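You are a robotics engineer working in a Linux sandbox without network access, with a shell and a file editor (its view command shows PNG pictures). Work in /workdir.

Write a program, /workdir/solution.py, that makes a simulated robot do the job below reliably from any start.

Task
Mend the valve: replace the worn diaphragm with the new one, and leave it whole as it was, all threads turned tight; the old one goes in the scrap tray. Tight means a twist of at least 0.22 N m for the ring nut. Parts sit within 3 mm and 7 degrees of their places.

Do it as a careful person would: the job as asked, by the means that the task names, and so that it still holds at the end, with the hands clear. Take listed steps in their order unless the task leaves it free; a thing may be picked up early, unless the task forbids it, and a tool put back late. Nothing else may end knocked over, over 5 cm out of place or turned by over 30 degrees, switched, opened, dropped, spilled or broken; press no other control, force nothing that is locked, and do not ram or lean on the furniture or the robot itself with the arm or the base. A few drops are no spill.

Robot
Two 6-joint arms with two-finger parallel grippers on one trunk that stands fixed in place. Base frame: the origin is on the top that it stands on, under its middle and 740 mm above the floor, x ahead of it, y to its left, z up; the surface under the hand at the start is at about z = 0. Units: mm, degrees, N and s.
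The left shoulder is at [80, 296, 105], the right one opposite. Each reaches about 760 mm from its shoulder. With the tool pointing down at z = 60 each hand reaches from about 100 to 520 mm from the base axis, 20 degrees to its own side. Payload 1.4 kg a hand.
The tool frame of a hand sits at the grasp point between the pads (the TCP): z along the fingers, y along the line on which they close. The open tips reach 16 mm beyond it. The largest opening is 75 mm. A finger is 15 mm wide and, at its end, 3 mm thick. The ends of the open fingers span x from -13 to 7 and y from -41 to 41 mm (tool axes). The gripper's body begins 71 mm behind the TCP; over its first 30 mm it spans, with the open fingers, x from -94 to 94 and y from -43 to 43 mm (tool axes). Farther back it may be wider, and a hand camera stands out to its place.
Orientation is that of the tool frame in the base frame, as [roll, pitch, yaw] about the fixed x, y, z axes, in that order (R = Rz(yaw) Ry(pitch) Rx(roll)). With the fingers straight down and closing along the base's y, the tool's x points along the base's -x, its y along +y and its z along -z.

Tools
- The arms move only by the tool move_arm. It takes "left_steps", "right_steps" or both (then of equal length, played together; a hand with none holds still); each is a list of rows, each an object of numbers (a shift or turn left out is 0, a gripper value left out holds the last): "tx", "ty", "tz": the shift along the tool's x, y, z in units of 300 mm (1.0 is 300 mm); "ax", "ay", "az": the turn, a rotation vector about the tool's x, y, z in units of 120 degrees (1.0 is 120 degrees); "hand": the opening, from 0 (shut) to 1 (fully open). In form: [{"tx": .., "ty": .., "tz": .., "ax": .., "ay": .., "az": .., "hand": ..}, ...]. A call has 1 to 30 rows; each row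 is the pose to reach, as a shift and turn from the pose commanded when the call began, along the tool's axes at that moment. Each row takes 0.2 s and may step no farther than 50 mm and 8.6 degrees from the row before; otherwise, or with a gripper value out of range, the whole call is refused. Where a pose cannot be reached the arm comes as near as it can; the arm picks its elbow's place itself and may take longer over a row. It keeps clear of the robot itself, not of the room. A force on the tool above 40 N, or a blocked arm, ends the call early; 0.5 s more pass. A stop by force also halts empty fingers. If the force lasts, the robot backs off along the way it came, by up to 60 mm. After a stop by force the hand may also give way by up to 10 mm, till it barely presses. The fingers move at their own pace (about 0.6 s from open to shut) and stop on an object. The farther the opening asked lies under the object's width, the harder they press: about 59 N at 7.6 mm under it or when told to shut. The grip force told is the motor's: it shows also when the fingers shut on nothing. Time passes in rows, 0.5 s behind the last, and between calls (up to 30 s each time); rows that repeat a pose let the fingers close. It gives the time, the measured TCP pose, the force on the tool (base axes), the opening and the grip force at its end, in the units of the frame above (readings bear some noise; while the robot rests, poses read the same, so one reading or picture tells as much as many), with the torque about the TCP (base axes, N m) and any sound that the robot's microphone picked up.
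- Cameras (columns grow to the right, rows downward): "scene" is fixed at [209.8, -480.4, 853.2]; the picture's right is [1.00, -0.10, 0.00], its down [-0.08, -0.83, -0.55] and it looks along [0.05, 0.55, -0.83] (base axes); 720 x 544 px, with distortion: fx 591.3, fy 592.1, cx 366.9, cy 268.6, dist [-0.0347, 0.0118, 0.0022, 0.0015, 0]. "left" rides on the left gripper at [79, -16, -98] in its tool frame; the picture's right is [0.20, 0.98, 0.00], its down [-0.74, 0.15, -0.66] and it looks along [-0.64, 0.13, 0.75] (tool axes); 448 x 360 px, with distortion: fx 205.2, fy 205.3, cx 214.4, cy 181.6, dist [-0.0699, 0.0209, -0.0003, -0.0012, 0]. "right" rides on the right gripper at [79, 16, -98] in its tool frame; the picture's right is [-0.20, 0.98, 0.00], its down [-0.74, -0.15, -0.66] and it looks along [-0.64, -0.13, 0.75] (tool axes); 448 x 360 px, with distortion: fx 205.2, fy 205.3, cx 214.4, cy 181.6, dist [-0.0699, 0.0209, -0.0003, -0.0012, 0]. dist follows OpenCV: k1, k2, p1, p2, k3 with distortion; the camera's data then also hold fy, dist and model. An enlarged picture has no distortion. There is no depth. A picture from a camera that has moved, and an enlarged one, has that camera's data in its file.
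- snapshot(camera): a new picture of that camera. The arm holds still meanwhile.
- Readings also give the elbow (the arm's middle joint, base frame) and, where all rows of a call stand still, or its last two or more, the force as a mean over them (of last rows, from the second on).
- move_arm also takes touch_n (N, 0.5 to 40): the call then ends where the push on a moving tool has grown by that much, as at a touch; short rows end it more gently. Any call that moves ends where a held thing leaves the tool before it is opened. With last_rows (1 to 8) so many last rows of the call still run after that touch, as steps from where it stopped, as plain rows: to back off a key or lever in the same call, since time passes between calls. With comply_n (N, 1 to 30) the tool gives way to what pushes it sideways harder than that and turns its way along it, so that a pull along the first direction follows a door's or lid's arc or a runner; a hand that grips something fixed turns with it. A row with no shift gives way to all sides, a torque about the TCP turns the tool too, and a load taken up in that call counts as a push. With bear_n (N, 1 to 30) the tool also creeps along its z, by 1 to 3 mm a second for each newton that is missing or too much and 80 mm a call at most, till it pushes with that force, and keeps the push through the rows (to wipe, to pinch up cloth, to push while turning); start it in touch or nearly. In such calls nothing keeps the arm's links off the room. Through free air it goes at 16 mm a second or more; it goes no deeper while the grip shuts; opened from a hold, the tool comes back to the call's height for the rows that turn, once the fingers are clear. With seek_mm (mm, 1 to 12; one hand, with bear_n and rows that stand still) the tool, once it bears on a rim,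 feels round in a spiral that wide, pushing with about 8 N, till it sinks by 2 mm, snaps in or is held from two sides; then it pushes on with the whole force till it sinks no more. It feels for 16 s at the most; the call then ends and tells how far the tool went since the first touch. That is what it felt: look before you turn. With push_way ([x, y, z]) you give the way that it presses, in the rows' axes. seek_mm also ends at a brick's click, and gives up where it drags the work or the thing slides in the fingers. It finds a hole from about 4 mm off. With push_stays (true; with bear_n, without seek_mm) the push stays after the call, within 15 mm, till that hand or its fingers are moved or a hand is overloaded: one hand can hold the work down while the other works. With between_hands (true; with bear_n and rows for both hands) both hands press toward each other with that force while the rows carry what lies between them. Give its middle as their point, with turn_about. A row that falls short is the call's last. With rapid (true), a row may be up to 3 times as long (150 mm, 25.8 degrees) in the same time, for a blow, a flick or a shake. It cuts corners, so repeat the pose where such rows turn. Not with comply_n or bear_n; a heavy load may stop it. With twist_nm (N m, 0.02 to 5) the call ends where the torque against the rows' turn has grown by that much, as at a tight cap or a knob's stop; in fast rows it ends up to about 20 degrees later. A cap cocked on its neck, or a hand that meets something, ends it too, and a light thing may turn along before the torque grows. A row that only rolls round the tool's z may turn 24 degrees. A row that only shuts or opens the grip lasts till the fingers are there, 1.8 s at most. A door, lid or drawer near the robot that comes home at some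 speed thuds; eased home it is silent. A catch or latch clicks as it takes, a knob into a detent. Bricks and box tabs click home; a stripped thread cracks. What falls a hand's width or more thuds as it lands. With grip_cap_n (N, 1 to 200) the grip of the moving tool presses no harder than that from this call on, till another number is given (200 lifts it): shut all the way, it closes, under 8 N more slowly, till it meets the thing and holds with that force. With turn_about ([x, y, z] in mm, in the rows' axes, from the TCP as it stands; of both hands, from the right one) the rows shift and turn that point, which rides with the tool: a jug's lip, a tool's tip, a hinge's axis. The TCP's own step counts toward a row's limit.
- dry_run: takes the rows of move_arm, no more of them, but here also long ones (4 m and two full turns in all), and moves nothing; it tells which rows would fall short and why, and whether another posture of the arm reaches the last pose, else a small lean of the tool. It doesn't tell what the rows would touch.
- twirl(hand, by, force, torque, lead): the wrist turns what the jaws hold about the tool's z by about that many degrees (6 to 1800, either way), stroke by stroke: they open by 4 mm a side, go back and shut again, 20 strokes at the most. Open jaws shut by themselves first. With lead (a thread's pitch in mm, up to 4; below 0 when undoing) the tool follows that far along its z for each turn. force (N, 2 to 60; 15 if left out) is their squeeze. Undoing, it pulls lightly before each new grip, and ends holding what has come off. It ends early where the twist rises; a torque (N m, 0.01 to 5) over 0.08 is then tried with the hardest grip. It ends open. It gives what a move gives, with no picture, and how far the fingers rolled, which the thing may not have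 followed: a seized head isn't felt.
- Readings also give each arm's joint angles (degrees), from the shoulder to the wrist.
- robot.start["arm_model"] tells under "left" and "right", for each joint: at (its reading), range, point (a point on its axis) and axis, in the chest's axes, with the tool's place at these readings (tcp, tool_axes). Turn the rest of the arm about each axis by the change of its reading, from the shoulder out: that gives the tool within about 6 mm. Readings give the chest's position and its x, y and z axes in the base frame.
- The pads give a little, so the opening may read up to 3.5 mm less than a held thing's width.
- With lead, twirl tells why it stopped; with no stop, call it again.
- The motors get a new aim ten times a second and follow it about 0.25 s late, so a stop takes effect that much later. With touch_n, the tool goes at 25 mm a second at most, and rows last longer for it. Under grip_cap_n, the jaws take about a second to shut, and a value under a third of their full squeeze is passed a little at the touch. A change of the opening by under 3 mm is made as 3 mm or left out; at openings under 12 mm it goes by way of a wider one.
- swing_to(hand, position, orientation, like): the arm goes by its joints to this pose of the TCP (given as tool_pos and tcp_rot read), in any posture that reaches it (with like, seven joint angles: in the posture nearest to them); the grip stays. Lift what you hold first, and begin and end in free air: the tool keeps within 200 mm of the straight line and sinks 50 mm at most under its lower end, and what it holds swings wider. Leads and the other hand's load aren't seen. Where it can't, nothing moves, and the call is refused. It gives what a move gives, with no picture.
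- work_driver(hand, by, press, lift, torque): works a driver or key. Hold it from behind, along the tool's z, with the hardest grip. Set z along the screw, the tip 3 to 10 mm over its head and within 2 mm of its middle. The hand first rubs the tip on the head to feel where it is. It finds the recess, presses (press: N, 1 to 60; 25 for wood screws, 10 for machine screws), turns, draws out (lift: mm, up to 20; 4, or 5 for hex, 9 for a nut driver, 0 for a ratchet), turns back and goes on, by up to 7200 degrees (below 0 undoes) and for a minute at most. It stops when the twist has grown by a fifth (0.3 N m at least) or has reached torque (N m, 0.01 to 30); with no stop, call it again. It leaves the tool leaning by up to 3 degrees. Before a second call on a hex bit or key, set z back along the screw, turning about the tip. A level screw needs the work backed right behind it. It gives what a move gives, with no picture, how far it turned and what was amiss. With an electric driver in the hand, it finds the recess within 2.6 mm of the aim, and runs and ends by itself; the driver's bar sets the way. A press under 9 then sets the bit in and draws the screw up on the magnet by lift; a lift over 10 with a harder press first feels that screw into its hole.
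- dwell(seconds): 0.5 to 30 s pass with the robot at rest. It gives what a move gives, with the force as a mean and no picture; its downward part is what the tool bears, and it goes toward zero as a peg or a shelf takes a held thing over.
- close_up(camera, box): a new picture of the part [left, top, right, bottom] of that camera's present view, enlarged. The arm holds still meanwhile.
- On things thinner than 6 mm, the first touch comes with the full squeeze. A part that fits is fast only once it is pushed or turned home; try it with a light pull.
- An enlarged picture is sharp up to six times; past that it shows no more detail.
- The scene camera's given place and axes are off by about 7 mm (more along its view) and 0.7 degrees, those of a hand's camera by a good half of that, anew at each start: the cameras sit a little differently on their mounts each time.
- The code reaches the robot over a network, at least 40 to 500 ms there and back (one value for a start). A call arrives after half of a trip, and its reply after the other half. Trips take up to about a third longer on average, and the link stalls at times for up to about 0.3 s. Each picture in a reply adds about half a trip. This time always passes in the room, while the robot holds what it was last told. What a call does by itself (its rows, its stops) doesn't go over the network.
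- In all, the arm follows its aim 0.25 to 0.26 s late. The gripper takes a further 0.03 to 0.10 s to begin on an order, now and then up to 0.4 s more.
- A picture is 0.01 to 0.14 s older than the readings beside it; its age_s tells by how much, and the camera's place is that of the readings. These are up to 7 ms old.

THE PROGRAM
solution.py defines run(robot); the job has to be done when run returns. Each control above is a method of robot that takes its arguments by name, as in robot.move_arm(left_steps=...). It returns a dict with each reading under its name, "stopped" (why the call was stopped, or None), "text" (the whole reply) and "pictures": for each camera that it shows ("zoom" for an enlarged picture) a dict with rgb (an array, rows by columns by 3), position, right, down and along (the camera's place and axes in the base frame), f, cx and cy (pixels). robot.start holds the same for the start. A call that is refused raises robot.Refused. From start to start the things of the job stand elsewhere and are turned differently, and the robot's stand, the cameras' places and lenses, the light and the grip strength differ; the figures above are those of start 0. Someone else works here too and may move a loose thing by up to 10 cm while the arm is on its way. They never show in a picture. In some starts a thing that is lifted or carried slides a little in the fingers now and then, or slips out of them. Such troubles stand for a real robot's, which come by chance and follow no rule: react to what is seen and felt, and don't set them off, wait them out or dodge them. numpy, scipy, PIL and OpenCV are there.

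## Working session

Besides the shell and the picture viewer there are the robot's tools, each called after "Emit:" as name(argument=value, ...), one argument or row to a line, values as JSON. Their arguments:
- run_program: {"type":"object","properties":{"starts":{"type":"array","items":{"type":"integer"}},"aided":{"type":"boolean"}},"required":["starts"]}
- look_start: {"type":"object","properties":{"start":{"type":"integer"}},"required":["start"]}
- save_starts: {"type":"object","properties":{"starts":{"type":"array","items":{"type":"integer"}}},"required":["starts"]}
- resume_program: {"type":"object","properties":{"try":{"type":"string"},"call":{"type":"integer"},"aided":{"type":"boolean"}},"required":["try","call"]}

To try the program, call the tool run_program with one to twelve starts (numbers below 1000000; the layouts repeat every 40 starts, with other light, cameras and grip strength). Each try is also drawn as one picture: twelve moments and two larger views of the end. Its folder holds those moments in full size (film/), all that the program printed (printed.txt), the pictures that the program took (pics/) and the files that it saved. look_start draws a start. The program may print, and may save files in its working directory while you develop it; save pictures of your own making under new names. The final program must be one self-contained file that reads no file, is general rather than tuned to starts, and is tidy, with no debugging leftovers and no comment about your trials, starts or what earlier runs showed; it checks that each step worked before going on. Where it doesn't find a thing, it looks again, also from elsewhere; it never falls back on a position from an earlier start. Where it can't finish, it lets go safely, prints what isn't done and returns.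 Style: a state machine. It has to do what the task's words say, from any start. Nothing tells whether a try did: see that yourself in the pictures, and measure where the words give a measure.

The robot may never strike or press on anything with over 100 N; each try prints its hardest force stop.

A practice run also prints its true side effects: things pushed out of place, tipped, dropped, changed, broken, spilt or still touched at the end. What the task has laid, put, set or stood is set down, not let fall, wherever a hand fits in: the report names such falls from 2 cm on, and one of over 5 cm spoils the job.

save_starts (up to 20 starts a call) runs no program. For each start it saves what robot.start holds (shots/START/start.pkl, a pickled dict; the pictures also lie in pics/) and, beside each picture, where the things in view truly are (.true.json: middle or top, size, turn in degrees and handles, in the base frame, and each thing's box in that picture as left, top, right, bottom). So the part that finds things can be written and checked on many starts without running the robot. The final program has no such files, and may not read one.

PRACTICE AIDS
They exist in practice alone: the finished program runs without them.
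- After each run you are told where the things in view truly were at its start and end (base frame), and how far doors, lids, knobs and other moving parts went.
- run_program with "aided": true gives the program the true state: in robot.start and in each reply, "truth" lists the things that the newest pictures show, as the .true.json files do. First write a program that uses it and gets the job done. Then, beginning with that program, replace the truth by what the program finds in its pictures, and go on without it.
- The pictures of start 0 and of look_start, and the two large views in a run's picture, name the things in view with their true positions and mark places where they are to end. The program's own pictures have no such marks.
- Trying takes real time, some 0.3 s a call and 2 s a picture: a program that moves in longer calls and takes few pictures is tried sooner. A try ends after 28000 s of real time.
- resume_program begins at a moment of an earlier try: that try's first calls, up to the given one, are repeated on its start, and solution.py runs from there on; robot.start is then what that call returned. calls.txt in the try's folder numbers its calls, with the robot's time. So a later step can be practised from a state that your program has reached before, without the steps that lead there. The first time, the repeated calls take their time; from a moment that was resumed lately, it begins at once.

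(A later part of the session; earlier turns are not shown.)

```bash
cd /workdir; for d in runs/018_*; do echo "#### $d"; grep -E "spot|STATE|things|Trouble|calibrate|STOP|Error|error" $d/printed.txt | cut -c1-200; done
```

```text
#### runs/018_start0
=== STATE SURVEY call 0 real -0 error [('left', array([0., 0., 0., 0., 0., 0.])), ('right', array([0., 0., 0., 0., 0., 0.]))]
   things []
     fit 1 calibrate  n 131 inl 0.81 x [ 2.45  0.5   4.    0.05  0.   -0.04] sd [0.21 0.12 0.52 0.25 0.29 0.26]
     fit 2 calibrate  n 136 inl 0.96 x [ 1.85  1.99 -1.79  0.02  0.01 -0.  ] sd [0.17 0.11 0.37 0.24 0.29 0.24]
     fit 3 spot  n 548 inl 0.91 x [1.2  3.31 5.55 0.62 0.   0.23] sd [0.12 0.68 0.97 0.14 0.07 0.1 ]
     fit 4 spot  n 546 inl 0.37 x [ 1.79  1.03  7.64  0.67 -0.45 -1.95] sd [0.93 1.16 2.11 0.33 0.29 0.8 ]
     fit 5 spot  n 581 inl 0.40 x [ 2.54  0.22  6.8   0.29 -0.55  0.78] sd [1.21 0.49 1.77 0.13 0.18 0.24]
     fit 6 spot  n 574 inl 0.37 x [ 1.97 -0.94  7.33  0.07 -0.7   0.2 ] sd [1.69 0.3  2.47 0.22 0.47 0.86]
     fit 7 spot  n 558 inl 0.38 x [ 0.97 -1.71  7.8  -0.48 -0.71 -0.48] sd [1.24 0.98 2.32 0.33 0.37 0.44]
     fit 8 spot  n 563 inl 0.35 x [ 0.02 -2.08  7.5  -0.61 -0.29  3.76] sd [0.57 1.47 2.31 0.49 0.22 0.91]
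     fit 9 spot  n 560 inl 0.89 x [-1.2  -3.31  5.55 -0.62 -0.    0.23] sd [0.12 0.68 0.97 0.14 0.07 0.1 ]
     fit 10 spot  n 557 inl 0.36 x [-1.83 -1.08  7.53 -0.65  0.44 -1.95] sd [0.96 1.18 2.16 0.34 0.29 0.8 ]
     fit 11 spot  n 569 inl 0.36 x [-2.24 -0.09  7.37 -0.33  0.72  0.62] sd [1.41 0.51 2.11 0.23 0.31 0.42]
     fit 12 spot  n 569 inl 0.38 x [-1.92  0.99  7.41 -0.    0.72  0.09] sd [1.61 0.31 2.35 0.22 0.45 0.85]
     fit 13 spot  n 555 inl 0.39 x [-0.92  1.67  7.87  0.46  0.7  -0.48] sd [1.22 0.97 2.3  0.33 0.37 0.43]
     fit 14 spot  n 549 inl 0.35 x [0.03 1.96 7.86 0.83 0.35 2.14] sd [0.57 1.46 2.27 0.49 0.23 0.91]
     spot scene valve [306. 101.   0.] -> (array([306.7, 105. ,   5.5]), 0.6, 0) score 0.91
     fit 15 spot  n 300 inl 0.96 x [20.28 -5.23 -9.12  0.15  2.81 20.73] sd [0.47 0.16 0.56 0.18 0.28 0.26]
     fit 16 spot  n 300 inl 0.96 x [ 17.26 -11.85  -9.12   0.63   2.72   0.74] sd [0.41 0.29 0.56 0.2  0.26 0.26]
     fit 17 spot  n 300 inl 0.96 x [ 12.17 -17.04  -9.12   1.1    2.58 -19.24] sd [0.3  0.4  0.56 0.23 0.24 0.26]
     spot left valve [289. 122.  -0.] -> (array([303.8, 110.6,  -9.1]), 2.8, 1) score 0.96
     fit 18 spot  n 233 inl 0.35 x [12.63 -9.    3.17 -0.71 -0.36  2.26] sd [3.04 6.12 3.12 1.   0.47 0.97]
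     fit 19 spot  n 231 inl 0.14 x [ 1.97 -3.77  0.82  0.04 -0.07 -6.86] sd [0.62 4.54 2.21 0.78 0.74 1.23]
     fit 20 spot  n 238 inl 0.18 x [-2.38  3.52 -0.41 -0.01  0.24 17.97] sd [1.52 4.53 2.56 0.95 0.55 1.43]
     fit 21 spot  n 234 inl 0.78 x [ 1.67 -0.56  3.66  0.37  0.54  0.74] sd [1.33 0.92 0.78 0.25 0.2  0.32]
     fit 22 spot  n 227 inl 0.39 x [ -4.99  -0.02   0.07  -0.57   0.81 -23.53] sd [3.06 0.52 1.46 0.46 0.46 0.85]
     fit 23 spot  n 227 inl 0.11 x [-6.27 -4.96  0.43 -0.06 -0.24  1.73] sd [3.35 1.61 1.87 1.03 0.75 0.89]
     spot left scrap tray [ 381. -216.    0.] -> (array([ 381.2, -214.7,    3.7]), 0.7, 91) score 0.78
     fit 24 spot  n 163 inl 0.97 x [ 8.34 -0.19 -1.86 -0.27  0.87 -0.  ] sd [0.52 0.07 0.57 0.3  0.37 0.01]
     spot left new diaphragm [316. 230.  -0.] -> (array([323.7, 230.1,  -1.9]), 0.9, 0) score 0.97
Done: things found
=== STATE UNDO_NUT call 27 real 77 error [('left', array([-0. , -0. ,  3.4,  1.2, -2.5,  0. ])), ('right', array([0., 0., 0., 0., 0., 0.]))]
   things [('valve body', array([313., 109.,   0.]), 1), ('scrap tray', array([ 381., -215.,    4.]), 91), ('new diaphragm', array([324., 230.,  -2.]), 0)]
#### runs/018_start12
=== STATE SURVEY call 0 real -0 error [('left', array([0., 0., 0., 0., 0., 0.])), ('right', array([0., 0., 0., 0., 0., 0.]))]
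   things []
     fit 1 calibrate  n 136 inl 0.48 x [-0.8   0.71 -1.    0.06  0.01 -0.08] sd [1.78 0.53 3.04 0.27 0.29 0.26]
     fit 2 calibrate  n 141 inl 0.92 x [ 3.4   1.94 -8.33 -0.04 -0.   -0.01] sd [0.15 0.1  0.32 0.22 0.28 0.23]
     fit 3 calibrate  n 127 inl 0.93 x [-7.09 -1.58  3.82  0.03  0.01 -0.02] sd [0.22 0.13 0.48 0.25 0.29 0.26]
     fit 4 spot  n 494 inl 0.77 x [-6.39  3.79  8.97 -0.34  0.19 -0.34] sd [1.98 1.69 1.04 0.17 0.15 0.36]
     fit 5 spot  n 494 inl 0.77 x [ -3.62   6.45   8.96  -0.28   0.27 -30.31] sd [0.87 2.45 1.04 0.18 0.13 0.36]
     fit 6 spot  n 440 inl 0.45 x [-0.01  7.71  8.93  0.27  0.49 -0.26] sd [0.86 4.2  1.62 0.33 0.26 0.62]
     fit 7 spot  n 485 inl 0.44 x [ 4.19  6.89  9.27  0.04  0.5  -0.15] sd [3.34 3.83 1.91 0.28 0.3  1.46]
     fit 8 spot  n 524 inl 0.41 x [ 7.27  4.02  9.28  0.42  0.27 -1.74] sd [4.11 1.44 1.65 0.27 0.54 1.06]
     fit 9 spot  n 475 inl 0.77 x [ 7.39 -0.03  8.96  0.43 -0.11 29.53] sd [2.55 0.49 1.04 0.17 0.17 0.37]
     fit 10 spot  n 475 inl 0.77 x [ 6.35 -3.7   8.94  0.37 -0.21 -0.43] sd [1.98 1.69 1.04 0.19 0.15 0.37]
     fit 11 spot  n 475 inl 0.78 x [  3.64  -6.39   8.95   0.31  -0.29 -30.4 ] sd [0.87 2.45 1.04 0.19 0.13 0.37]
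     fit 12 spot  n 440 inl 0.46 x [-0.   -7.77  8.96 -0.27 -0.49 -0.25] sd [0.86 4.2  1.62 0.33 0.26 0.62]
     fit 13 spot  n 471 inl 0.45 x [-4.37 -7.04  9.35 -0.01 -0.46 -0.01] sd [3.3  3.81 1.89 0.31 0.3  1.37]
     fit 14 spot  n 498 inl 0.42 x [-6.88 -3.87  9.14 -0.39 -0.32 -1.56] sd [4.24 1.52 1.69 0.32 0.55 1.24]
     fit 15 spot  n 493 inl 0.77 x [-7.46  0.09  8.98 -0.38  0.11 29.63] sd [2.55 0.48 1.04 0.16 0.17 0.36]
     spot scene valve [307. 196.   0.] -> (array([300.5, 199.3,   9. ]), 0.4, 180) score 0.78
     fit 16 spot  n 313 inl 0.89 x [-8.98 -0.63  1.82  0.58  0.59 20.94] sd [0.4  0.11 0.51 0.13 0.29 0.22]
     fit 17 spot  n 313 inl 0.89 x [-8.65  2.48  1.83  0.67  0.48  0.95] sd [0.38 0.15 0.51 0.14 0.28 0.22]
     fit 18 spot  n 313 inl 0.89 x [ -7.28   5.29   1.82   0.74   0.36 -19.05] sd [0.33 0.25 0.51 0.16 0.27 0.22]
     spot left valve [303. 200.  -0.] -> (array([311.7, 196.9,   1.8]), 0.8, -179) score 0.89
     fit 19 spot  n 301 inl 0.89 x [-1.72 -0.95  7.3  -0.19  2.14 21.66] sd [0.22 1.13 0.57 0.31 0.22 0.43]
     fit 20 spot  n 301 inl 0.88 x [-1.95 -0.33  7.29  0.18  2.12  1.68] sd [0.54 1.02 0.57 0.3  0.24 0.43]
     fit 21 spot  n 301 inl 0.89 x [ -1.95   0.35   7.29   0.54   2.07 -18.29] sd [0.85 0.78 0.57 0.28 0.26 0.43]
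     spot right valve [305. 210.  -0.] -> (array([309. , 210.5,   7.3]), 2.1, -178) score 0.89
     fit 22 spot  n 234 inl 0.40 x [ 11.43 -12.91   3.58  -0.33   0.17   1.  ] sd [1.01 1.2  0.99 1.16 0.67 1.16]
     fit 23 spot  n 236 inl 0.14 x [-4.8  -3.93  0.04 -0.05  0.09 -6.54] sd [1.47 3.72 2.08 1.05 1.12 2.01]
     fit 24 spot  n 241 inl 0.17 x [-1.46  1.65  0.13  0.01  0.33 16.73] sd [0.82 3.28 1.87 0.75 0.63 1.1 ]
     fit 25 spot  n 239 inl 0.79 x [-0.85 -0.38  4.44  0.31  0.72  0.61] sd [1.02 0.84 0.72 0.26 0.22 0.3 ]
     fit 26 spot  n 234 inl 0.62 x [-11.24  -0.95  -1.49  -0.25   2.39 -27.07] sd [1.33 0.32 0.81 0.34 0.37 0.49]
     fit 27 spot  n 232 inl 0.09 x [ 0.11  6.14 -0.19 -0.05 -0.17  5.39] sd [4.64 1.62 2.75 1.04 0.86 0.85]
     spot left scrap tray [ 371. -134.    0.] -> (array([ 371.3, -134.8,    4.4]), 0.8, 91) score 0.79
     fit 28 spot  n 145 inl 1.00 x [ 4.29 -4.77  0.47 -0.32  0.66  0.  ] sd [0.22 0.34 0.56 0.42 0.42 0.01]
     spot left new diaphragm [183.  63.  -0.] -> (array([186.8,  58.5,   0.5]), 0.7, 0) score 1.00
Done: things found
=== STATE UNDO_NUT call 30 real 72 error [('left', array([ 0. , -0. , -0.9,  0.4,  0.7,  0. ])), ('right', array([-7.1, -1.1, -2. ,  2. ,  0.8, -1.7]))]
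   things [('valve body', array([310., 199.,   0.]), -179), ('scrap tray', array([ 371., -135.,    4.]), 91), ('new diaphragm', array([187.,  59.,   0.]), 0)]
#### runs/018_start19
=== STATE SURVEY call 0 real -0 error [('left', array([0., 0., 0., 0., 0., 0.])), ('right', array([0., 0., 0., 0., 0., 0.]))]
   things []
     fit 1 calibrate  n 133 inl 0.68 x [-1.48 -1.06  2.79 -0.02  0.    0.  ] sd [0.25 0.17 0.59 0.26 0.29 0.26]
     fit 2 calibrate  n 137 inl 0.98 x [ 0.09  1.5  -2.98  0.03  0.01  0.01] sd [0.15 0.1  0.31 0.22 0.28 0.23]
     fit 3 spot  n 269 inl 0.93 x [ 23.23 -37.02 -11.65   1.4    1.42  -0.74] sd [0.53 0.9  0.65 0.28 0.23 0.39]
     fit 4 spot  n 261 inl 0.43 x [  1.42 -44.6  -12.13   1.97   0.91  -7.73] sd [0.38 2.09 0.98 1.19 0.46 2.24]
     fit 5 spot  n 267 inl 0.44 x [-20.98 -39.35 -12.14   2.11  -0.49  -0.25] sd [1.07 1.91 0.88 1.49 0.93 1.19]
     fit 6 spot  n 319 inl 0.25 x [-1.42  3.92  2.63  4.35  1.73 -3.8 ] sd [1.71 1.39 1.21 0.43 1.04 0.82]
     fit 7 spot  n 293 inl 0.46 x [-44.94  -1.58 -12.26   0.6   -1.98  -1.22] sd [1.63 0.25 0.88 0.31 0.56 0.8 ]
     fit 8 spot  n 261 inl 0.94 x [-38.66  20.48 -11.69  -0.98  -1.75  29.23] sd [0.89 0.54 0.65 0.25 0.27 0.39]
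     fit 9 spot  n 261 inl 0.94 x [-23.23  37.04 -11.67  -1.4   -1.42  -0.74] sd [0.53 0.9  0.65 0.28 0.24 0.39]
     fit 10 spot  n 261 inl 0.44 x [ -1.42  44.68 -12.15  -1.93  -0.93  -7.89] sd [0.37 2.1  0.96 1.21 0.46 2.17]
     fit 11 spot  n 263 inl 0.45 x [ 20.98  39.35 -12.14  -2.12   0.49  -0.25] sd [1.08 1.92 0.88 1.49 0.93 1.19]
     fit 12 spot  n 298 inl 0.27 x [ 1.55 -3.79  2.52 -4.36 -1.66 -3.8 ] sd [1.77 1.43 1.27 0.44 1.05 0.82]
     fit 13 spot  n 291 inl 0.45 x [ 44.88   1.56 -12.24  -0.62   1.99  -1.31] sd [1.64 0.26 0.89 0.33 0.6  0.87]
     fit 14 spot  n 270 inl 0.93 x [ 38.66 -20.47 -11.68   0.98   1.75  29.23] sd [0.89 0.53 0.65 0.25 0.27 0.39]
     spot left valve [ 284. -105.   -0.] -> (array([ 306.2, -140.4,  -11.7]), 2.0, 179) score 0.94
     fit 15 spot  n 319 inl 0.87 x [-5.69 -4.39  3.   -0.08  1.22 18.87] sd [0.4  0.4  0.63 0.25 0.28 0.28]
     fit 16 spot  n 319 inl 0.87 x [-6.84 -2.17  3.01  0.12  1.21 -1.12] sd [0.49 0.26 0.63 0.22 0.3  0.28]
     fit 17 spot  n 319 inl 0.87 x [ -7.17   0.3    3.01   0.33   1.18 -21.11] sd [0.54 0.15 0.63 0.2  0.32 0.28]
     spot right valve [ 309. -154.   -0.] -> (array([ 317.3, -152.3,    3. ]), 1.2, 178) score 0.87
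     fit 18 spot  n 262 inl 0.92 x [-34.69  25.46 -11.49  -1.11  -1.66  21.14] sd [0.81 0.65 0.65 0.26 0.26 0.38]
     fit 19 spot  n 262 inl 0.92 x [-23.89  35.79 -11.49  -1.38  -1.43   1.16] sd [0.56 0.89 0.65 0.27 0.24 0.38]
     fit 20 spot  n 262 inl 0.92 x [-10.21  41.79 -11.49  -1.61  -1.17 -18.82] sd [0.26 1.02 0.65 0.29 0.22 0.38]
     spot left valve [ 285. -105.   -0.] -> (array([ 306.1, -140.4,  -11.5]), 2.0, 179) score 0.92
     fit 21 spot  n 187 inl 0.12 x [ 7.15 -3.07  0.71  0.09 -0.07 -4.08] sd [4.07 1.38 3.34 1.41 1.11 1.78]
     fit 22 spot  n 193 inl 0.07 x [-6.69  3.61 -0.3   0.07 -0.01 -1.21] sd [1.96 1.63 2.39 1.32 1.09 1.7 ]
     fit 23 spot  n 187 inl 0.84 x [-12.4  -12.56   0.94   0.85  -0.73   9.69] sd [0.36 0.83 0.76 0.36 0.61 0.5 ]
     fit 24 spot  n 186 inl 0.84 x [-17.02  -4.71   0.91   0.62  -0.97 -20.26] sd [0.24 0.86 0.76 0.36 0.61 0.5 ]
     fit 25 spot  n 182 inl 0.06 x [-4.79  8.21 -0.82  0.15 -0.02 -2.8 ] sd [1.59 2.52 2.67 1.31 1.22 2.55]
     fit 26 spot  n 169 inl 0.48 x [-1.67  3.2  -0.19 -0.41  0.2   9.2 ] sd [4.99 2.69 3.42 0.76 1.44 0.95]
     spot right scrap tray [ 385. -236.    0.] -> (array([ 389.4, -253.2,    0.9]), 1.1, 70) score 0.84
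     fit 27 spot  n 175 inl 0.14 x [ 2.57  3.32  0.43 -0.07  0.03  0.  ] sd [0.45 6.   3.62 1.46 1.41 0.01]
     spot right new diaphragm [ 70. 235.  -0.] -> (array([ 72.1, 238.6,   0.4]), 0.1, 0) score 0.14
     spot right new diaphragm [ 312. -118.   -0.] -> (array([ 312.4, -117.8,   -0. ]), 0.0, 0) score 0.00
     spot right new diaphragm [461. 508.  -0.] -> None score 0.00
     fit 28 spot  n 160 inl 0.99 x [ 5.06 -5.13 -0.9  -0.04  0.4  -0.  ] sd [0.25 0.37 0.52 0.36 0.36 0.01]
     spot right new diaphragm [ 269. -453.   -0.] -> (array([ 273.5, -458.5,   -0.9]), 0.4, 0) score 0.99
Done: things found
=== STATE UNDO_NUT call 33 real 94 error [('right', array([ 0. , -0. , -1.1,  0.8,  0.9,  0. ])), ('left', array([ 7. ,  5.5,  0.7,  0.5, -1.9, -1.2]))]
   things [('valve body', array([ 313., -152.,    0.]), 178), ('scrap tray', array([ 389., -253.,    1.]), 70), ('new diaphragm', array([ 274., -458.,   -1.]), 0)]
#### runs/018_start39
=== STATE SURVEY call 0 real -0 error [('left', array([0., 0., 0., 0., 0., 0.])), ('right', array([0., 0., 0., 0., 0., 0.]))]
   things []
     fit 1 calibrate  n 137 inl 0.97 x [-2.94  0.37 -3.5  -0.03  0.02  0.04] sd [0.16 0.1  0.35 0.22 0.28 0.24]
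     fit 2 calibrate  n 131 inl 0.95 x [ 0.26 -4.76  2.   -0.02  0.02  0.03] sd [0.21 0.12 0.46 0.25 0.29 0.26]
     fit 3 spot  n 505 inl 0.60 x [ 5.08 -7.73  2.72 -0.12  0.04 -1.15] sd [1.77 2.22 2.91 0.26 0.16 0.2 ]
     fit 4 spot  n 528 inl 0.25 x [-0.11 -4.69  6.85  0.56  0.2  -3.12] sd [0.85 5.28 5.28 0.35 0.22 1.09]
     fit 5 spot  n 519 inl 0.27 x [-3.57 -6.83  4.67 -0.74  0.39 -0.51] sd [1.49 3.87 4.17 0.81 0.37 0.52]
     fit 6 spot  n 513 inl 0.34 x [-4.35 -2.29  7.1   0.04  0.29 -1.11] sd [3.49 2.8  4.51 0.31 0.36 0.55]
     fit 7 spot  n 505 inl 0.24 x [-5.01  0.11  6.97  0.1   0.2  -6.77] sd [5.05 0.8  4.96 0.29 0.75 1.04]
     fit 8 spot  n 506 inl 0.25 x [-6.28  3.36  5.16  0.38  0.6   4.27] sd [4.41 1.7  4.68 0.37 0.67 0.84]
     fit 9 spot  n 492 inl 0.58 x [-5.    7.65  2.86  0.15 -0.03 -1.18] sd [1.79 2.24 2.95 0.28 0.16 0.22]
     fit 10 spot  n 516 inl 0.24 x [ 0.15  4.5   7.02 -0.58 -0.21 -3.07] sd [0.85 5.27 5.26 0.34 0.22 1.04]
     fit 11 spot  n 505 inl 0.27 x [ 3.57  6.85  4.64  0.72 -0.38 -0.51] sd [1.49 3.87 4.18 0.82 0.38 0.52]
     fit 12 spot  n 507 inl 0.32 x [ 4.49  2.45  6.93  0.03 -0.31 -1.04] sd [3.45 2.79 4.45 0.36 0.36 0.61]
     fit 13 spot  n 513 inl 0.25 x [ 9.67  0.72  2.84  0.27 -1.11 -8.22] sd [4.89 0.77 4.9  0.21 0.41 0.76]
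     fit 14 spot  n 505 inl 0.60 x [ 8.26 -4.15  2.73 -0.13  0.   28.84] sd [2.64 1.04 2.92 0.23 0.2  0.2 ]
     spot scene valve [277. 190.  -0.] -> (array([281.9, 182.6,   2.7]), 0.1, -1) score 0.60
Trouble: the valve is not seen from close by
=== STATE SURVEY call 22 real 55 error [('left', array([0., 0., 0., 0., 0., 0.])), ('right', array([0., 0., 0., 0., 0., 0.]))]
   things []
     fit 15 calibrate  n 132 inl 0.95 x [ 0.04  0.02 -0.04 -0.01  0.02  0.02] sd [0.16 0.1  0.36 0.22 0.28 0.25]
     fit 16 calibrate  n 133 inl 0.98 x [-0.   -0.04  0.08 -0.01  0.02  0.02] sd [0.2  0.12 0.44 0.25 0.29 0.25]
     fit 17 spot  n 499 inl 0.56 x [  8.13 -11.38   3.18   0.05   0.15  -1.08] sd [1.7  2.16 2.83 0.21 0.17 0.21]
     fit 18 spot  n 518 inl 0.23 x [ 0.52 -8.79  7.89  1.57  0.45 -2.2 ] sd [0.78 4.95 4.9  0.57 0.28 1.09]
     fit 19 spot  n 520 inl 0.24 x [ -5.16 -10.84   5.68  -1.53   0.85  -0.74] sd [1.47 3.86 4.15 0.69 0.38 0.55]
     fit 20 spot  n 515 inl 0.32 x [-8.19 -5.47  7.27  0.17  0.16 -1.18] sd [3.42 2.76 4.42 0.46 0.6  0.63]
     fit 21 spot  n 506 inl 0.21 x [-9.78 -0.65  7.42  0.1   0.54 -5.4 ] sd [4.95 0.79 4.94 0.37 1.63 1.31]
     fit 22 spot  n 489 inl 0.23 x [-6.9   3.61  8.83 -0.51 -1.55  9.69] sd [4.52 1.76 4.75 0.29 0.59 0.69]
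     fit 23 spot  n 484 inl 0.55 x [-8.14 11.4   3.16 -0.05 -0.15 -1.09] sd [1.7  2.16 2.82 0.21 0.17 0.22]
     fit 24 spot  n 515 inl 0.21 x [-0.9  11.43  5.95  1.01 -0.07 -0.26] sd [0.79 5.05 4.98 0.58 0.26 1.09]
     fit 25 spot  n 506 inl 0.24 x [ 5.16 10.85  5.66  1.53 -0.85 -0.74] sd [1.47 3.86 4.15 0.75 0.39 0.55]
     fit 26 spot  n 507 inl 0.31 x [ 8.12  5.43  7.36 -0.13 -0.2  -1.11] sd [3.45 2.82 4.45 0.57 0.64 0.82]
     fit 27 spot  n 500 inl 0.22 x [11.36  0.89  6.07 -0.06 -1.08  2.02] sd [4.96 0.8  4.93 0.3  1.07 1.46]
     fit 28 spot  n 504 inl 0.23 x [ 9.73 -4.7   6.93 -1.05 -1.95  2.53] sd [4.61 1.77 4.86 0.42 0.7  0.92]
     spot scene valve [274. 194.  -0.] -> (array([281.6, 183.1,   3.2]), 0.2, -1) score 0.56
Trouble: the valve is not seen from close by
=== STATE SURVEY call 30 real 76 error [('left', array([0., 0., 0., 0., 0., 0.])), ('right', array([0., 0., 0., 0., 0., 0.]))]
   things []
     fit 29 calibrate  n 132 inl 0.95 x [ 0.01  0.01 -0.    0.    0.02  0.02] sd [0.16 0.1  0.35 0.22 0.28 0.25]
     fit 30 calibrate  n 133 inl 0.91 x [-0.    0.    0.03 -0.    0.02  0.01] sd [0.21 0.13 0.46 0.25 0.29 0.25]
     fit 31 spot  n 503 inl 0.60 x [ 4.92 -7.39  2.54 -0.11  0.03 -1.16] sd [1.77 2.23 2.92 0.25 0.16 0.2 ]
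     fit 32 spot  n 525 inl 0.26 x [-0.3  -3.3   7.96  0.1   0.19 -3.71] sd [0.75 4.7  4.7  0.31 0.22 0.88]
     fit 33 spot  n 518 inl 0.28 x [-3.26 -6.22  4.8  -0.74  0.42 -0.57] sd [1.48 3.84 4.16 0.78 0.37 0.53]
     fit 34 spot  n 511 inl 0.34 x [-4.07 -2.18  6.85  0.03  0.28 -1.13] sd [3.6  2.88 4.65 0.3  0.35 0.55]
     fit 35 spot  n 503 inl 0.25 x [-4.4   0.13  7.04  0.11  0.21 -6.78] sd [5.14 0.82 5.05 0.3  0.83 1.12]
     fit 36 spot  n 510 inl 0.26 x [-5.23  2.85  5.73  0.31  0.55 -4.76] sd [4.44 1.72 4.72 0.29 0.39 0.79]
     fit 37 spot  n 490 inl 0.59 x [-4.97  7.46  2.45  0.11 -0.04 -1.16] sd [1.74 2.2  2.88 0.23 0.15 0.2 ]
     fit 38 spot  n 512 inl 0.26 x [ 0.32  3.18  8.06 -0.12 -0.2  -3.66] sd [0.75 4.71 4.71 0.3  0.22 0.88]
     fit 39 spot  n 504 inl 0.28 x [ 3.29  6.3   4.74  0.76 -0.43 -0.55] sd [1.5  3.88 4.19 0.8  0.37 0.53]
     fit 40 spot  n 505 inl 0.32 x [ 4.08  2.23  6.85  0.04 -0.32 -1.04] sd [3.54 2.86 4.57 0.37 0.36 0.64]
     fit 41 spot  n 512 inl 0.25 x [ 9.42  0.72  2.77  0.28 -1.5  -8.37] sd [4.88 0.78 4.91 0.23 0.43 0.79]
     fit 42 spot  n 503 inl 0.29 x [ 7.06 -3.56  4.1  -0.67 -0.98 16.68] sd [4.19 1.65 4.5  0.36 0.48 0.9 ]
     spot scene valve [277. 190.   0.] -> (array([282. , 182.5,   2.5]), 0.1, -1) score 0.60
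Trouble: the valve is not seen from close by
=== STATE SURVEY call 51 real 126 error [('left', array([0., 0., 0., 0., 0., 0.])), ('right', array([0., 0., 0., 0., 0., 0.]))]
   things []
     fit 43 calibrate  n 132 inl 0.95 x [ 0.01  0.01 -0.04 -0.    0.01  0.01] sd [0.16 0.1  0.36 0.22 0.29 0.25]
     fit 44 calibrate  n 133 inl 0.96 x [ 0.    0.01 -0.02 -0.    0.02  0.01] sd [0.21 0.12 0.44 0.25 0.29 0.25]
     fit 45 spot  n 503 inl 0.60 x [ 4.89 -7.52  2.81 -0.14  0.03 -1.17] sd [1.76 2.22 2.91 0.25 0.16 0.2 ]
     fit 46 spot  n 529 inl 0.26 x [-0.21 -4.36  7.07  0.4   0.2  -2.33] sd [0.74 4.7  4.71 0.31 0.21 0.81]
     fit 47 spot  n 518 inl 0.28 x [-3.59 -6.85  4.45 -0.76  0.39 -0.52] sd [1.48 3.84 4.15 0.79 0.37 0.52]
     fit 48 spot  n 511 inl 0.35 x [-4.58 -2.47  6.61  0.04  0.26 -1.15] sd [3.58 2.87 4.63 0.31 0.36 0.56]
     fit 49 spot  n 503 inl 0.25 x [-5.19  0.12  6.65  0.1   0.28 -6.79] sd [5.14 0.82 5.04 0.3  0.82 1.13]
     fit 50 spot  n 506 inl 0.25 x [-4.98  2.86  6.13  0.21  0.27 -4.86] sd [4.53 1.77 4.8  0.24 0.38 0.88]
     fit 51 spot  n 490 inl 0.59 x [-4.85  7.49  2.87  0.16 -0.02 -1.19] sd [1.76 2.21 2.9  0.26 0.16 0.21]
     fit 52 spot  n 517 inl 0.26 x [ 0.22  4.32  7.11 -0.4  -0.2  -2.34] sd [0.75 4.73 4.75 0.31 0.21 0.83]
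     fit 53 spot  n 504 inl 0.28 x [ 3.6   6.87  4.43  0.75 -0.39 -0.52] sd [1.48 3.85 4.16 0.8  0.37 0.53]
     fit 54 spot  n 505 inl 0.33 x [ 4.62  2.54  6.55  0.01 -0.28 -1.09] sd [3.51 2.84 4.54 0.35 0.37 0.63]
     fit 55 spot  n 512 inl 0.25 x [ 9.48  0.65  2.85  0.23 -1.13 -8.17] sd [4.87 0.76 4.88 0.22 0.39 0.71]
     fit 56 spot  n 503 inl 0.60 x [ 7.98 -4.07  2.82 -0.15 -0.01 28.82] sd [2.64 1.04 2.91 0.22 0.2  0.2 ]
     spot scene valve [277. 190.  -0.] -> (array([281.9, 182.7,   2.8]), 0.1, -1) score 0.60
Trouble: the valve is not seen from close by
=== STATE SURVEY call 72 real 179 error [('left', array([0., 0., 0., 0., 0., 0.])), ('right', array([0., 0., 0., 0., 0., 0.]))]
   things []
     fit 57 calibrate  n 132 inl 0.95 x [-0.    0.    0.06  0.    0.02  0.01] sd [0.16 0.1  0.36 0.22 0.28 0.24]
     fit 58 calibrate  n 133 inl 0.96 x [-0.    0.    0.01  0.    0.02  0.01] sd [0.2  0.12 0.44 0.25 0.29 0.25]
     fit 59 spot  n 502 inl 0.63 x [ 5.54 -8.21  2.4  -0.14  0.02 -1.17] sd [1.71 2.16 2.82 0.21 0.15 0.19]
     fit 60 spot  n 525 inl 0.28 x [ 0.08 -5.92  6.55 -0.48  0.07 -3.96] sd [0.75 4.73 4.74 0.32 0.2  1.2 ]
     fit 61 spot  n 517 inl 0.28 x [-3.7  -7.32  4.54 -0.81  0.43 -0.57] sd [1.47 3.8  4.13 0.75 0.36 0.53]
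     fit 62 spot  n 510 inl 0.35 x [-4.93 -2.85  6.64  0.03  0.28 -1.11] sd [3.6  2.89 4.66 0.29 0.35 0.56]
     fit 63 spot  n 509 inl 0.26 x [-6.15 -0.11  6.14  0.15  0.17 -1.89] sd [4.84 0.76 4.8  0.27 0.6  1.17]
     fit 64 spot  n 504 inl 0.27 x [-7.14  3.62  4.71  0.46  0.76  3.76] sd [4.6  1.78 4.84 0.33 0.55 1.13]
     fit 65 spot  n 489 inl 0.61 x [-5.55  8.23  2.38  0.16 -0.02 -1.19] sd [1.7  2.15 2.81 0.21 0.15 0.2 ]
     fit 66 spot  n 516 inl 0.27 x [-0.08  5.84  6.44  0.16 -0.12 -2.41] sd [0.76 4.76 4.76 0.33 0.23 1.05]
     fit 67 spot  n 503 inl 0.29 x [ 3.71  7.33  4.51  0.79 -0.43 -0.57] sd [1.48 3.81 4.13 0.76 0.36 0.54]
     fit 68 spot  n 504 inl 0.33 x [ 4.96  2.92  6.61  0.05 -0.31 -1.02] sd [3.52 2.84 4.55 0.35 0.36 0.64]
     fit 69 spot  n 507 inl 0.27 x [11.24  1.04  1.9   0.4  -1.62 -8.76] sd [4.81 0.76 4.83 0.22 0.39 0.7 ]
     fit 70 spot  n 499 inl 0.30 x [ 7.69 -3.82  4.29 -0.66 -0.96 16.79] sd [4.17 1.65 4.49 0.36 0.48 0.88]
     spot scene valve [277. 191.  -0.] -> (array([282.1, 182.4,   2.4]), 0.1, -1) score 0.63
Trouble: the valve is not seen from close by
Not done: things found; ring nut undone; air cylinder taken off; piston and spring taken out; worn diaphragm in the scrap tray; new diaphragm fitted; piston and spring fitted; air cylinder fitted; rin
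#### runs/018_start6
=== STATE SURVEY call 0 real -0 error [('left', array([0., 0., 0., 0., 0., 0.])), ('right', array([0., 0., 0., 0., 0., 0.]))]
   things []
     fit 1 calibrate  n 132 inl 0.47 x [-1.63 -1.62  0.81  0.03 -0.01 -0.03] sd [1.73 1.24 2.89 0.29 0.3  0.29]
     fit 2 calibrate  n 130 inl 0.97 x [-3.35 -0.44  3.6   0.12 -0.   -0.06] sd [0.17 0.1  0.36 0.23 0.29 0.24]
     fit 3 calibrate  n 135 inl 0.97 x [ 1.97 -2.35 -1.68  0.01  0.    0.06] sd [0.16 0.09 0.33 0.22 0.28 0.23]
     fit 4 spot  n 428 inl 0.84 x [ 2.9   3.49  0.43 -0.17  1.33 -2.69] sd [0.14 0.12 0.35 0.11 0.12 0.15]
     fit 5 spot  n 445 inl 0.38 x [ 4.38  1.58  0.8   0.61  0.77 -2.16] sd [0.24 0.18 0.59 0.21 0.4  1.3 ]
     fit 6 spot  n 428 inl 0.52 x [ 4.46 -0.71  0.65  1.08  0.64 -2.09] sd [0.2  0.14 0.47 0.13 0.2  0.25]
     fit 7 spot  n 446 inl 0.44 x [ 3.57 -2.86  1.06  0.94 -0.24 -2.97] sd [0.16 0.21 0.59 0.35 0.28 0.73]
     fit 8 spot  n 390 inl 0.45 x [ 1.56 -4.33  0.65  0.92 -0.61  5.67] sd [0.17 0.26 0.67 0.52 0.2  1.21]
     fit 9 spot  n 417 inl 0.46 x [-0.76 -4.56  0.7   0.34 -1.06 13.1 ] sd [0.17 0.22 0.57 0.36 0.27 1.15]
     fit 10 spot  n 437 inl 0.81 x [-2.87 -3.48  0.48  0.15 -1.31 -2.69] sd [0.14 0.12 0.36 0.11 0.12 0.15]
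     fit 11 spot  n 441 inl 0.40 x [-4.37 -1.59  0.7  -0.61 -0.86 -0.45] sd [0.23 0.18 0.6  0.23 0.44 1.53]
     fit 12 spot  n 433 inl 0.49 x [-4.46  0.7   0.67 -1.07 -0.62 -2.1 ] sd [0.2  0.15 0.51 0.14 0.25 0.31]
     fit 13 spot  n 432 inl 0.46 x [-3.58  2.86  1.04 -0.96  0.22 -2.97] sd [0.16 0.21 0.58 0.34 0.27 0.73]
     fit 14 spot  n 383 inl 0.45 x [-1.57  4.37  0.74 -0.81  0.63  5.8 ] sd [0.17 0.27 0.7  0.58 0.2  1.31]
     fit 15 spot  n 402 inl 0.46 x [ 0.78  4.62  0.68 -0.3   1.04 13.17] sd [0.16 0.24 0.57 0.36 0.26 1.26]
     spot right valve [ 157. -161.   -0.] -> (array([ 158.5, -157.5,    0.4]), 1.3, -3) score 0.84
     fit 16 spot  n 423 inl 0.48 x [ 0.75  3.81  1.09 -0.04  0.94  7.26] sd [0.15 0.21 0.54 0.34 0.22 0.82]
     fit 17 spot  n 436 inl 0.83 x [ 2.01  3.21  0.44 -0.25  1.32 -0.24] sd [0.12 0.12 0.34 0.1  0.11 0.14]
     fit 18 spot  n 436 inl 0.85 x [  3.08   2.41   0.22   0.03   1.36 -20.15] sd [0.14 0.09 0.35 0.1  0.12 0.14]
     spot right valve [ 158. -160.   -0.] -> (array([ 158.6, -156.9,    0.2]), 1.4, -3) score 0.85
     fit 19 spot  n 250 inl 0.93 x [ 33.15 -35.5  -18.05   2.33   2.68  28.04] sd [0.65 0.73 0.76 0.34 0.24 0.34]
     fit 20 spot  n 250 inl 0.94 x [ 19.   -44.69 -18.05   2.74   2.21   8.06] sd [0.38 0.9  0.76 0.35 0.21 0.34]
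     fit 21 spot  n 250 inl 0.94 x [  2.57 -48.49 -18.04   3.09   1.7  -11.92] sd [0.15 0.97 0.76 0.36 0.19 0.34]
     spot left valve [169. -69.  -0.] -> (array([ 183.5, -111.9,  -17.9]), 3.5, 5) score 0.94
     fit 22 spot  n 149 inl 0.75 x [ 2.94  6.7  -1.91 -0.57  0.33 -0.  ] sd [0.33 0.63 0.82 0.43 0.39 0.01]
     spot right new diaphragm [179. -43.  -0.] -> (array([181.9, -36.8,  -1.9]), 0.7, 0) score 0.75
     fit 23 spot  n 187 inl 0.30 x [ -0.81 -18.64   0.61   0.08  -0.    -2.49] sd [14.99  2.31  3.78  1.47  1.49  1.  ]
     fit 24 spot  n 200 inl 0.04 x [-0.01 -9.12 -0.12  0.16  0.    0.86] sd [15.    2.15  2.78  1.3   1.49  3.89]
     fit 25 spot  n 181 inl 0.09 x [-18.88 -14.82   1.3   -0.07   0.05   6.25] sd [1.32 2.61 3.78 1.46 1.48 1.76]
     fit 26 spot  n 170 inl 0.39 x [-3.39 12.14 -0.15  0.03  0.02 -2.31] sd [4.36 1.83 3.82 1.46 1.48 0.83]
     fit 27 spot  n 170 inl 0.11 x [ 3.12  5.49 -0.27  0.07 -0.03  6.4 ] sd [4.38 0.83 3.85 1.41 1.5  1.76]
     fit 28 spot  n 145 inl 0.08 x [ 9.81  9.64 -0.4  -0.04 -0.07 -1.62] sd [3.8  1.65 3.88 1.47 1.49 2.99]
     spot right scrap tray [ 222. -456.    0.] -> (array([ 210.1, -459.4,   -0.2]), 0.0, 88) score 0.39
     fit 29 spot  n 233 inl 0.53 x [-3.87 -5.33  0.73 -0.33  0.19 -2.3 ] sd [0.86 0.35 1.06 0.92 1.2  0.46]
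     fit 30 spot  n 228 inl 0.09 x [-7.84 -6.46  0.09 -0.02 -0.04 -6.57] sd [0.64 1.05 1.84 1.42 1.4  1.1 ]
     fit 31 spot  n 229 inl 0.14 x [-3.07  1.16  1.05 -0.05  0.06  8.5 ] sd [1.13 1.32 2.15 1.35 1.41 1.43]
     fit 32 spot  n 218 inl 0.80 x [-16.15  -6.94  -0.68   1.38   0.95  -2.66] sd [0.24 0.33 0.61 0.82 0.58 0.3 ]
     fit 33 spot  n 232 inl 0.07 x [-4.45 -4.1  -0.04 -0.03 -0.08 -1.76] sd [1.03 0.72 2.   1.4  1.36 1.63]
     fit 34 spot  n 227 inl 0.05 x [-6.98  5.02  0.02  0.   -0.01  3.12] sd [0.99 0.98 2.24 1.49 1.39 1.28]
     spot right scrap tray [ 208. -466.    0.] -> (array([ 214.6, -481.9,   -0.7]), 1.7, 87) score 0.80
Done: things found
=== STATE UNDO_NUT call 41 real 92 error [('right', array([-0. ,  0. , -0.1, -1. , -0.9, -0. ])), ('left', array([25.4,  0.5,  3.5,  1.4, -3.2, -8.1]))]
   things [('valve body', array([ 163., -156.,    0.]), -3), ('scrap tray', array([ 215., -482.,   -1.]), 87), ('new diaphragm', array([182., -37.,  -2.]), 0)]
#### runs/018_start7
=== STATE SURVEY call 0 real -0 error [('left', array([0., 0., 0., 0., 0., 0.])), ('right', array([0., 0., 0., 0., 0., 0.]))]
   things []
     fit 1 calibrate  n 134 inl 0.88 x [-2.55  1.25 -0.11  0.02 -0.    0.  ] sd [0.18 0.12 0.46 0.24 0.29 0.26]
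     fit 2 calibrate  n 136 inl 0.99 x [ 2.55  6.13 -3.16  0.06 -0.01 -0.06] sd [0.17 0.12 0.41 0.25 0.29 0.26]
     fit 3 spot  n 515 inl 0.88 x [ 4.7   3.61  2.1  -0.33  0.2   0.05] sd [0.64 0.65 0.94 0.09 0.1  0.15]
     fit 4 spot  n 533 inl 0.36 x [ 4.17  0.26  4.07 -0.12 -0.04 -1.45] sd [1.79 0.5  1.93 0.23 0.41 1.15]
     fit 5 spot  n 527 inl 0.40 x [ 4.23 -1.93  3.41 -0.01  0.26  0.55] sd [1.6  0.44 1.69 0.14 0.23 0.3 ]
     fit 6 spot  n 527 inl 0.39 x [ 2.71 -3.82  3.29  0.2   0.31 -0.08] sd [1.39 1.39 2.05 0.32 0.37 0.93]
     fit 7 spot  n 526 inl 0.37 x [ 0.39 -4.57  3.66 -0.02  0.09 -0.41] sd [0.48 1.72 1.96 0.56 0.26 0.46]
     fit 8 spot  n 527 inl 0.37 x [-1.92 -4.02  3.57  0.33  0.04  1.  ] sd [0.49 1.74 1.89 0.43 0.22 0.89]
     fit 9 spot  n 525 inl 0.84 x [-4.69 -3.6   2.12  0.32 -0.2   0.06] sd [0.64 0.65 0.95 0.1  0.11 0.15]
     fit 10 spot  n 530 inl 0.36 x [-4.37 -0.34  3.74  0.15 -0.14 -2.71] sd [1.85 0.51 2.06 0.24 0.54 1.16]
     fit 11 spot  n 530 inl 0.40 x [-4.29  1.95  3.35  0.02 -0.27  0.53] sd [1.6  0.44 1.69 0.14 0.23 0.3 ]
     fit 12 spot  n 516 inl 0.39 x [-2.57  3.71  3.55 -0.1  -0.25 -0.23] sd [1.35 1.37 2.01 0.36 0.38 1.07]
     fit 13 spot  n 513 inl 0.38 x [-0.39  4.56  3.67  0.02 -0.09 -0.42] sd [0.48 1.73 1.97 0.56 0.26 0.46]
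     fit 14 spot  n 515 inl 0.38 x [ 1.89  3.95  3.69 -0.27 -0.05  0.86] sd [0.49 1.74 1.89 0.43 0.22 0.82]
     spot scene valve [298. 189.   0.] -> (array([302.5, 192.7,   2.1]), 0.4, 0) score 0.88
     fit 15 spot  n 318 inl 0.92 x [ 9.38  3.4   1.45  2.28 -1.39 19.71] sd [0.42 0.13 0.53 0.14 0.28 0.23]
     fit 16 spot  n 318 inl 0.92 x [ 9.98 -0.02  1.45  2.   -1.76 -0.28] sd [0.41 0.14 0.53 0.15 0.27 0.22]
     fit 17 spot  n 318 inl 0.92 x [  9.38  -3.43   1.44   1.67  -2.09 -20.27] sd [0.36 0.25 0.53 0.17 0.26 0.22]
     spot left valve [307. 206.  -0.] -> (array([318.5, 208. ,   1.5]), 2.7, 0) score 0.92
     fit 18 spot  n 289 inl 0.88 x [-0.16  9.77  3.96  0.94  1.18 17.21] sd [0.21 1.06 0.54 0.31 0.2  0.43]
     fit 19 spot  n 289 inl 0.88 x [ 3.2   9.24  3.95  1.13  0.99 -2.77] sd [0.52 0.94 0.54 0.3  0.22 0.43]
     fit 20 spot  n 289 inl 0.88 x [  6.17   7.6    3.95   1.3    0.78 -22.73] sd [0.8  0.72 0.54 0.28 0.25 0.43]
     spot right valve [322. 184.  -0.] -> (array([324.8, 194. ,   4. ]), 1.5, -3) score 0.88
     fit 21 spot  n 233 inl 0.35 x [ 11.5  -16.23   3.05  -1.17  -1.75   3.36] sd [0.85 1.13 0.92 1.1  0.6  1.06]
     fit 22 spot  n 237 inl 0.14 x [-10.4    2.63   0.35  -0.27  -0.05  -3.49] sd [0.98 3.84 2.17 0.91 0.8  1.25]
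     fit 23 spot  n 244 inl 0.11 x [ 2.6  12.39 -1.25 -0.12  0.22  6.25] sd [1.74 4.69 2.51 1.09 1.18 1.94]
     fit 24 spot  n 244 inl 0.77 x [ 7.43  9.46 10.43 -0.01  1.07 -0.27] sd [1.02 0.84 0.72 0.26 0.22 0.29]
     fit 25 spot  n 225 inl 0.12 x [ -5.61  -1.87   0.08   0.17  -0.11 -10.46] sd [3.19 0.82 1.84 0.8  0.74 1.02]
     fit 26 spot  n 233 inl 0.10 x [ 4.75 -8.19 -1.09  0.01 -0.14  5.52] sd [4.32 1.67 2.55 1.2  0.77 1.3 ]
     spot left scrap tray [ 378. -139.    0.] -> (array([ 369. , -132.1,   10.4]), 1.1, 90) score 0.77
     fit 27 spot  n 159 inl 0.97 x [-1.31 -0.22  0.89 -0.15  0.3   0.  ] sd [0.17 0.19 0.5  0.97 0.96 0.01]
     spot left new diaphragm [102. 124.  -0.] -> (array([100.7, 124. ,   0.9]), 0.3, 0) score 0.97
Done: things found
=== STATE UNDO_NUT call 28 real 77 error [('left', array([ 0. ,  0. ,  0.4, -2.5,  0.8, -0. ])), ('right', array([ 2.6,  0.3, -0.5, -1.4,  0.6,  2.8]))]
   things [('valve body', array([313., 201.,   0.]), 0), ('scrap tray', array([ 369., -132.,   10.]), 90), ('new diaphragm', array([101., 124.,   1.]), 0)]
```

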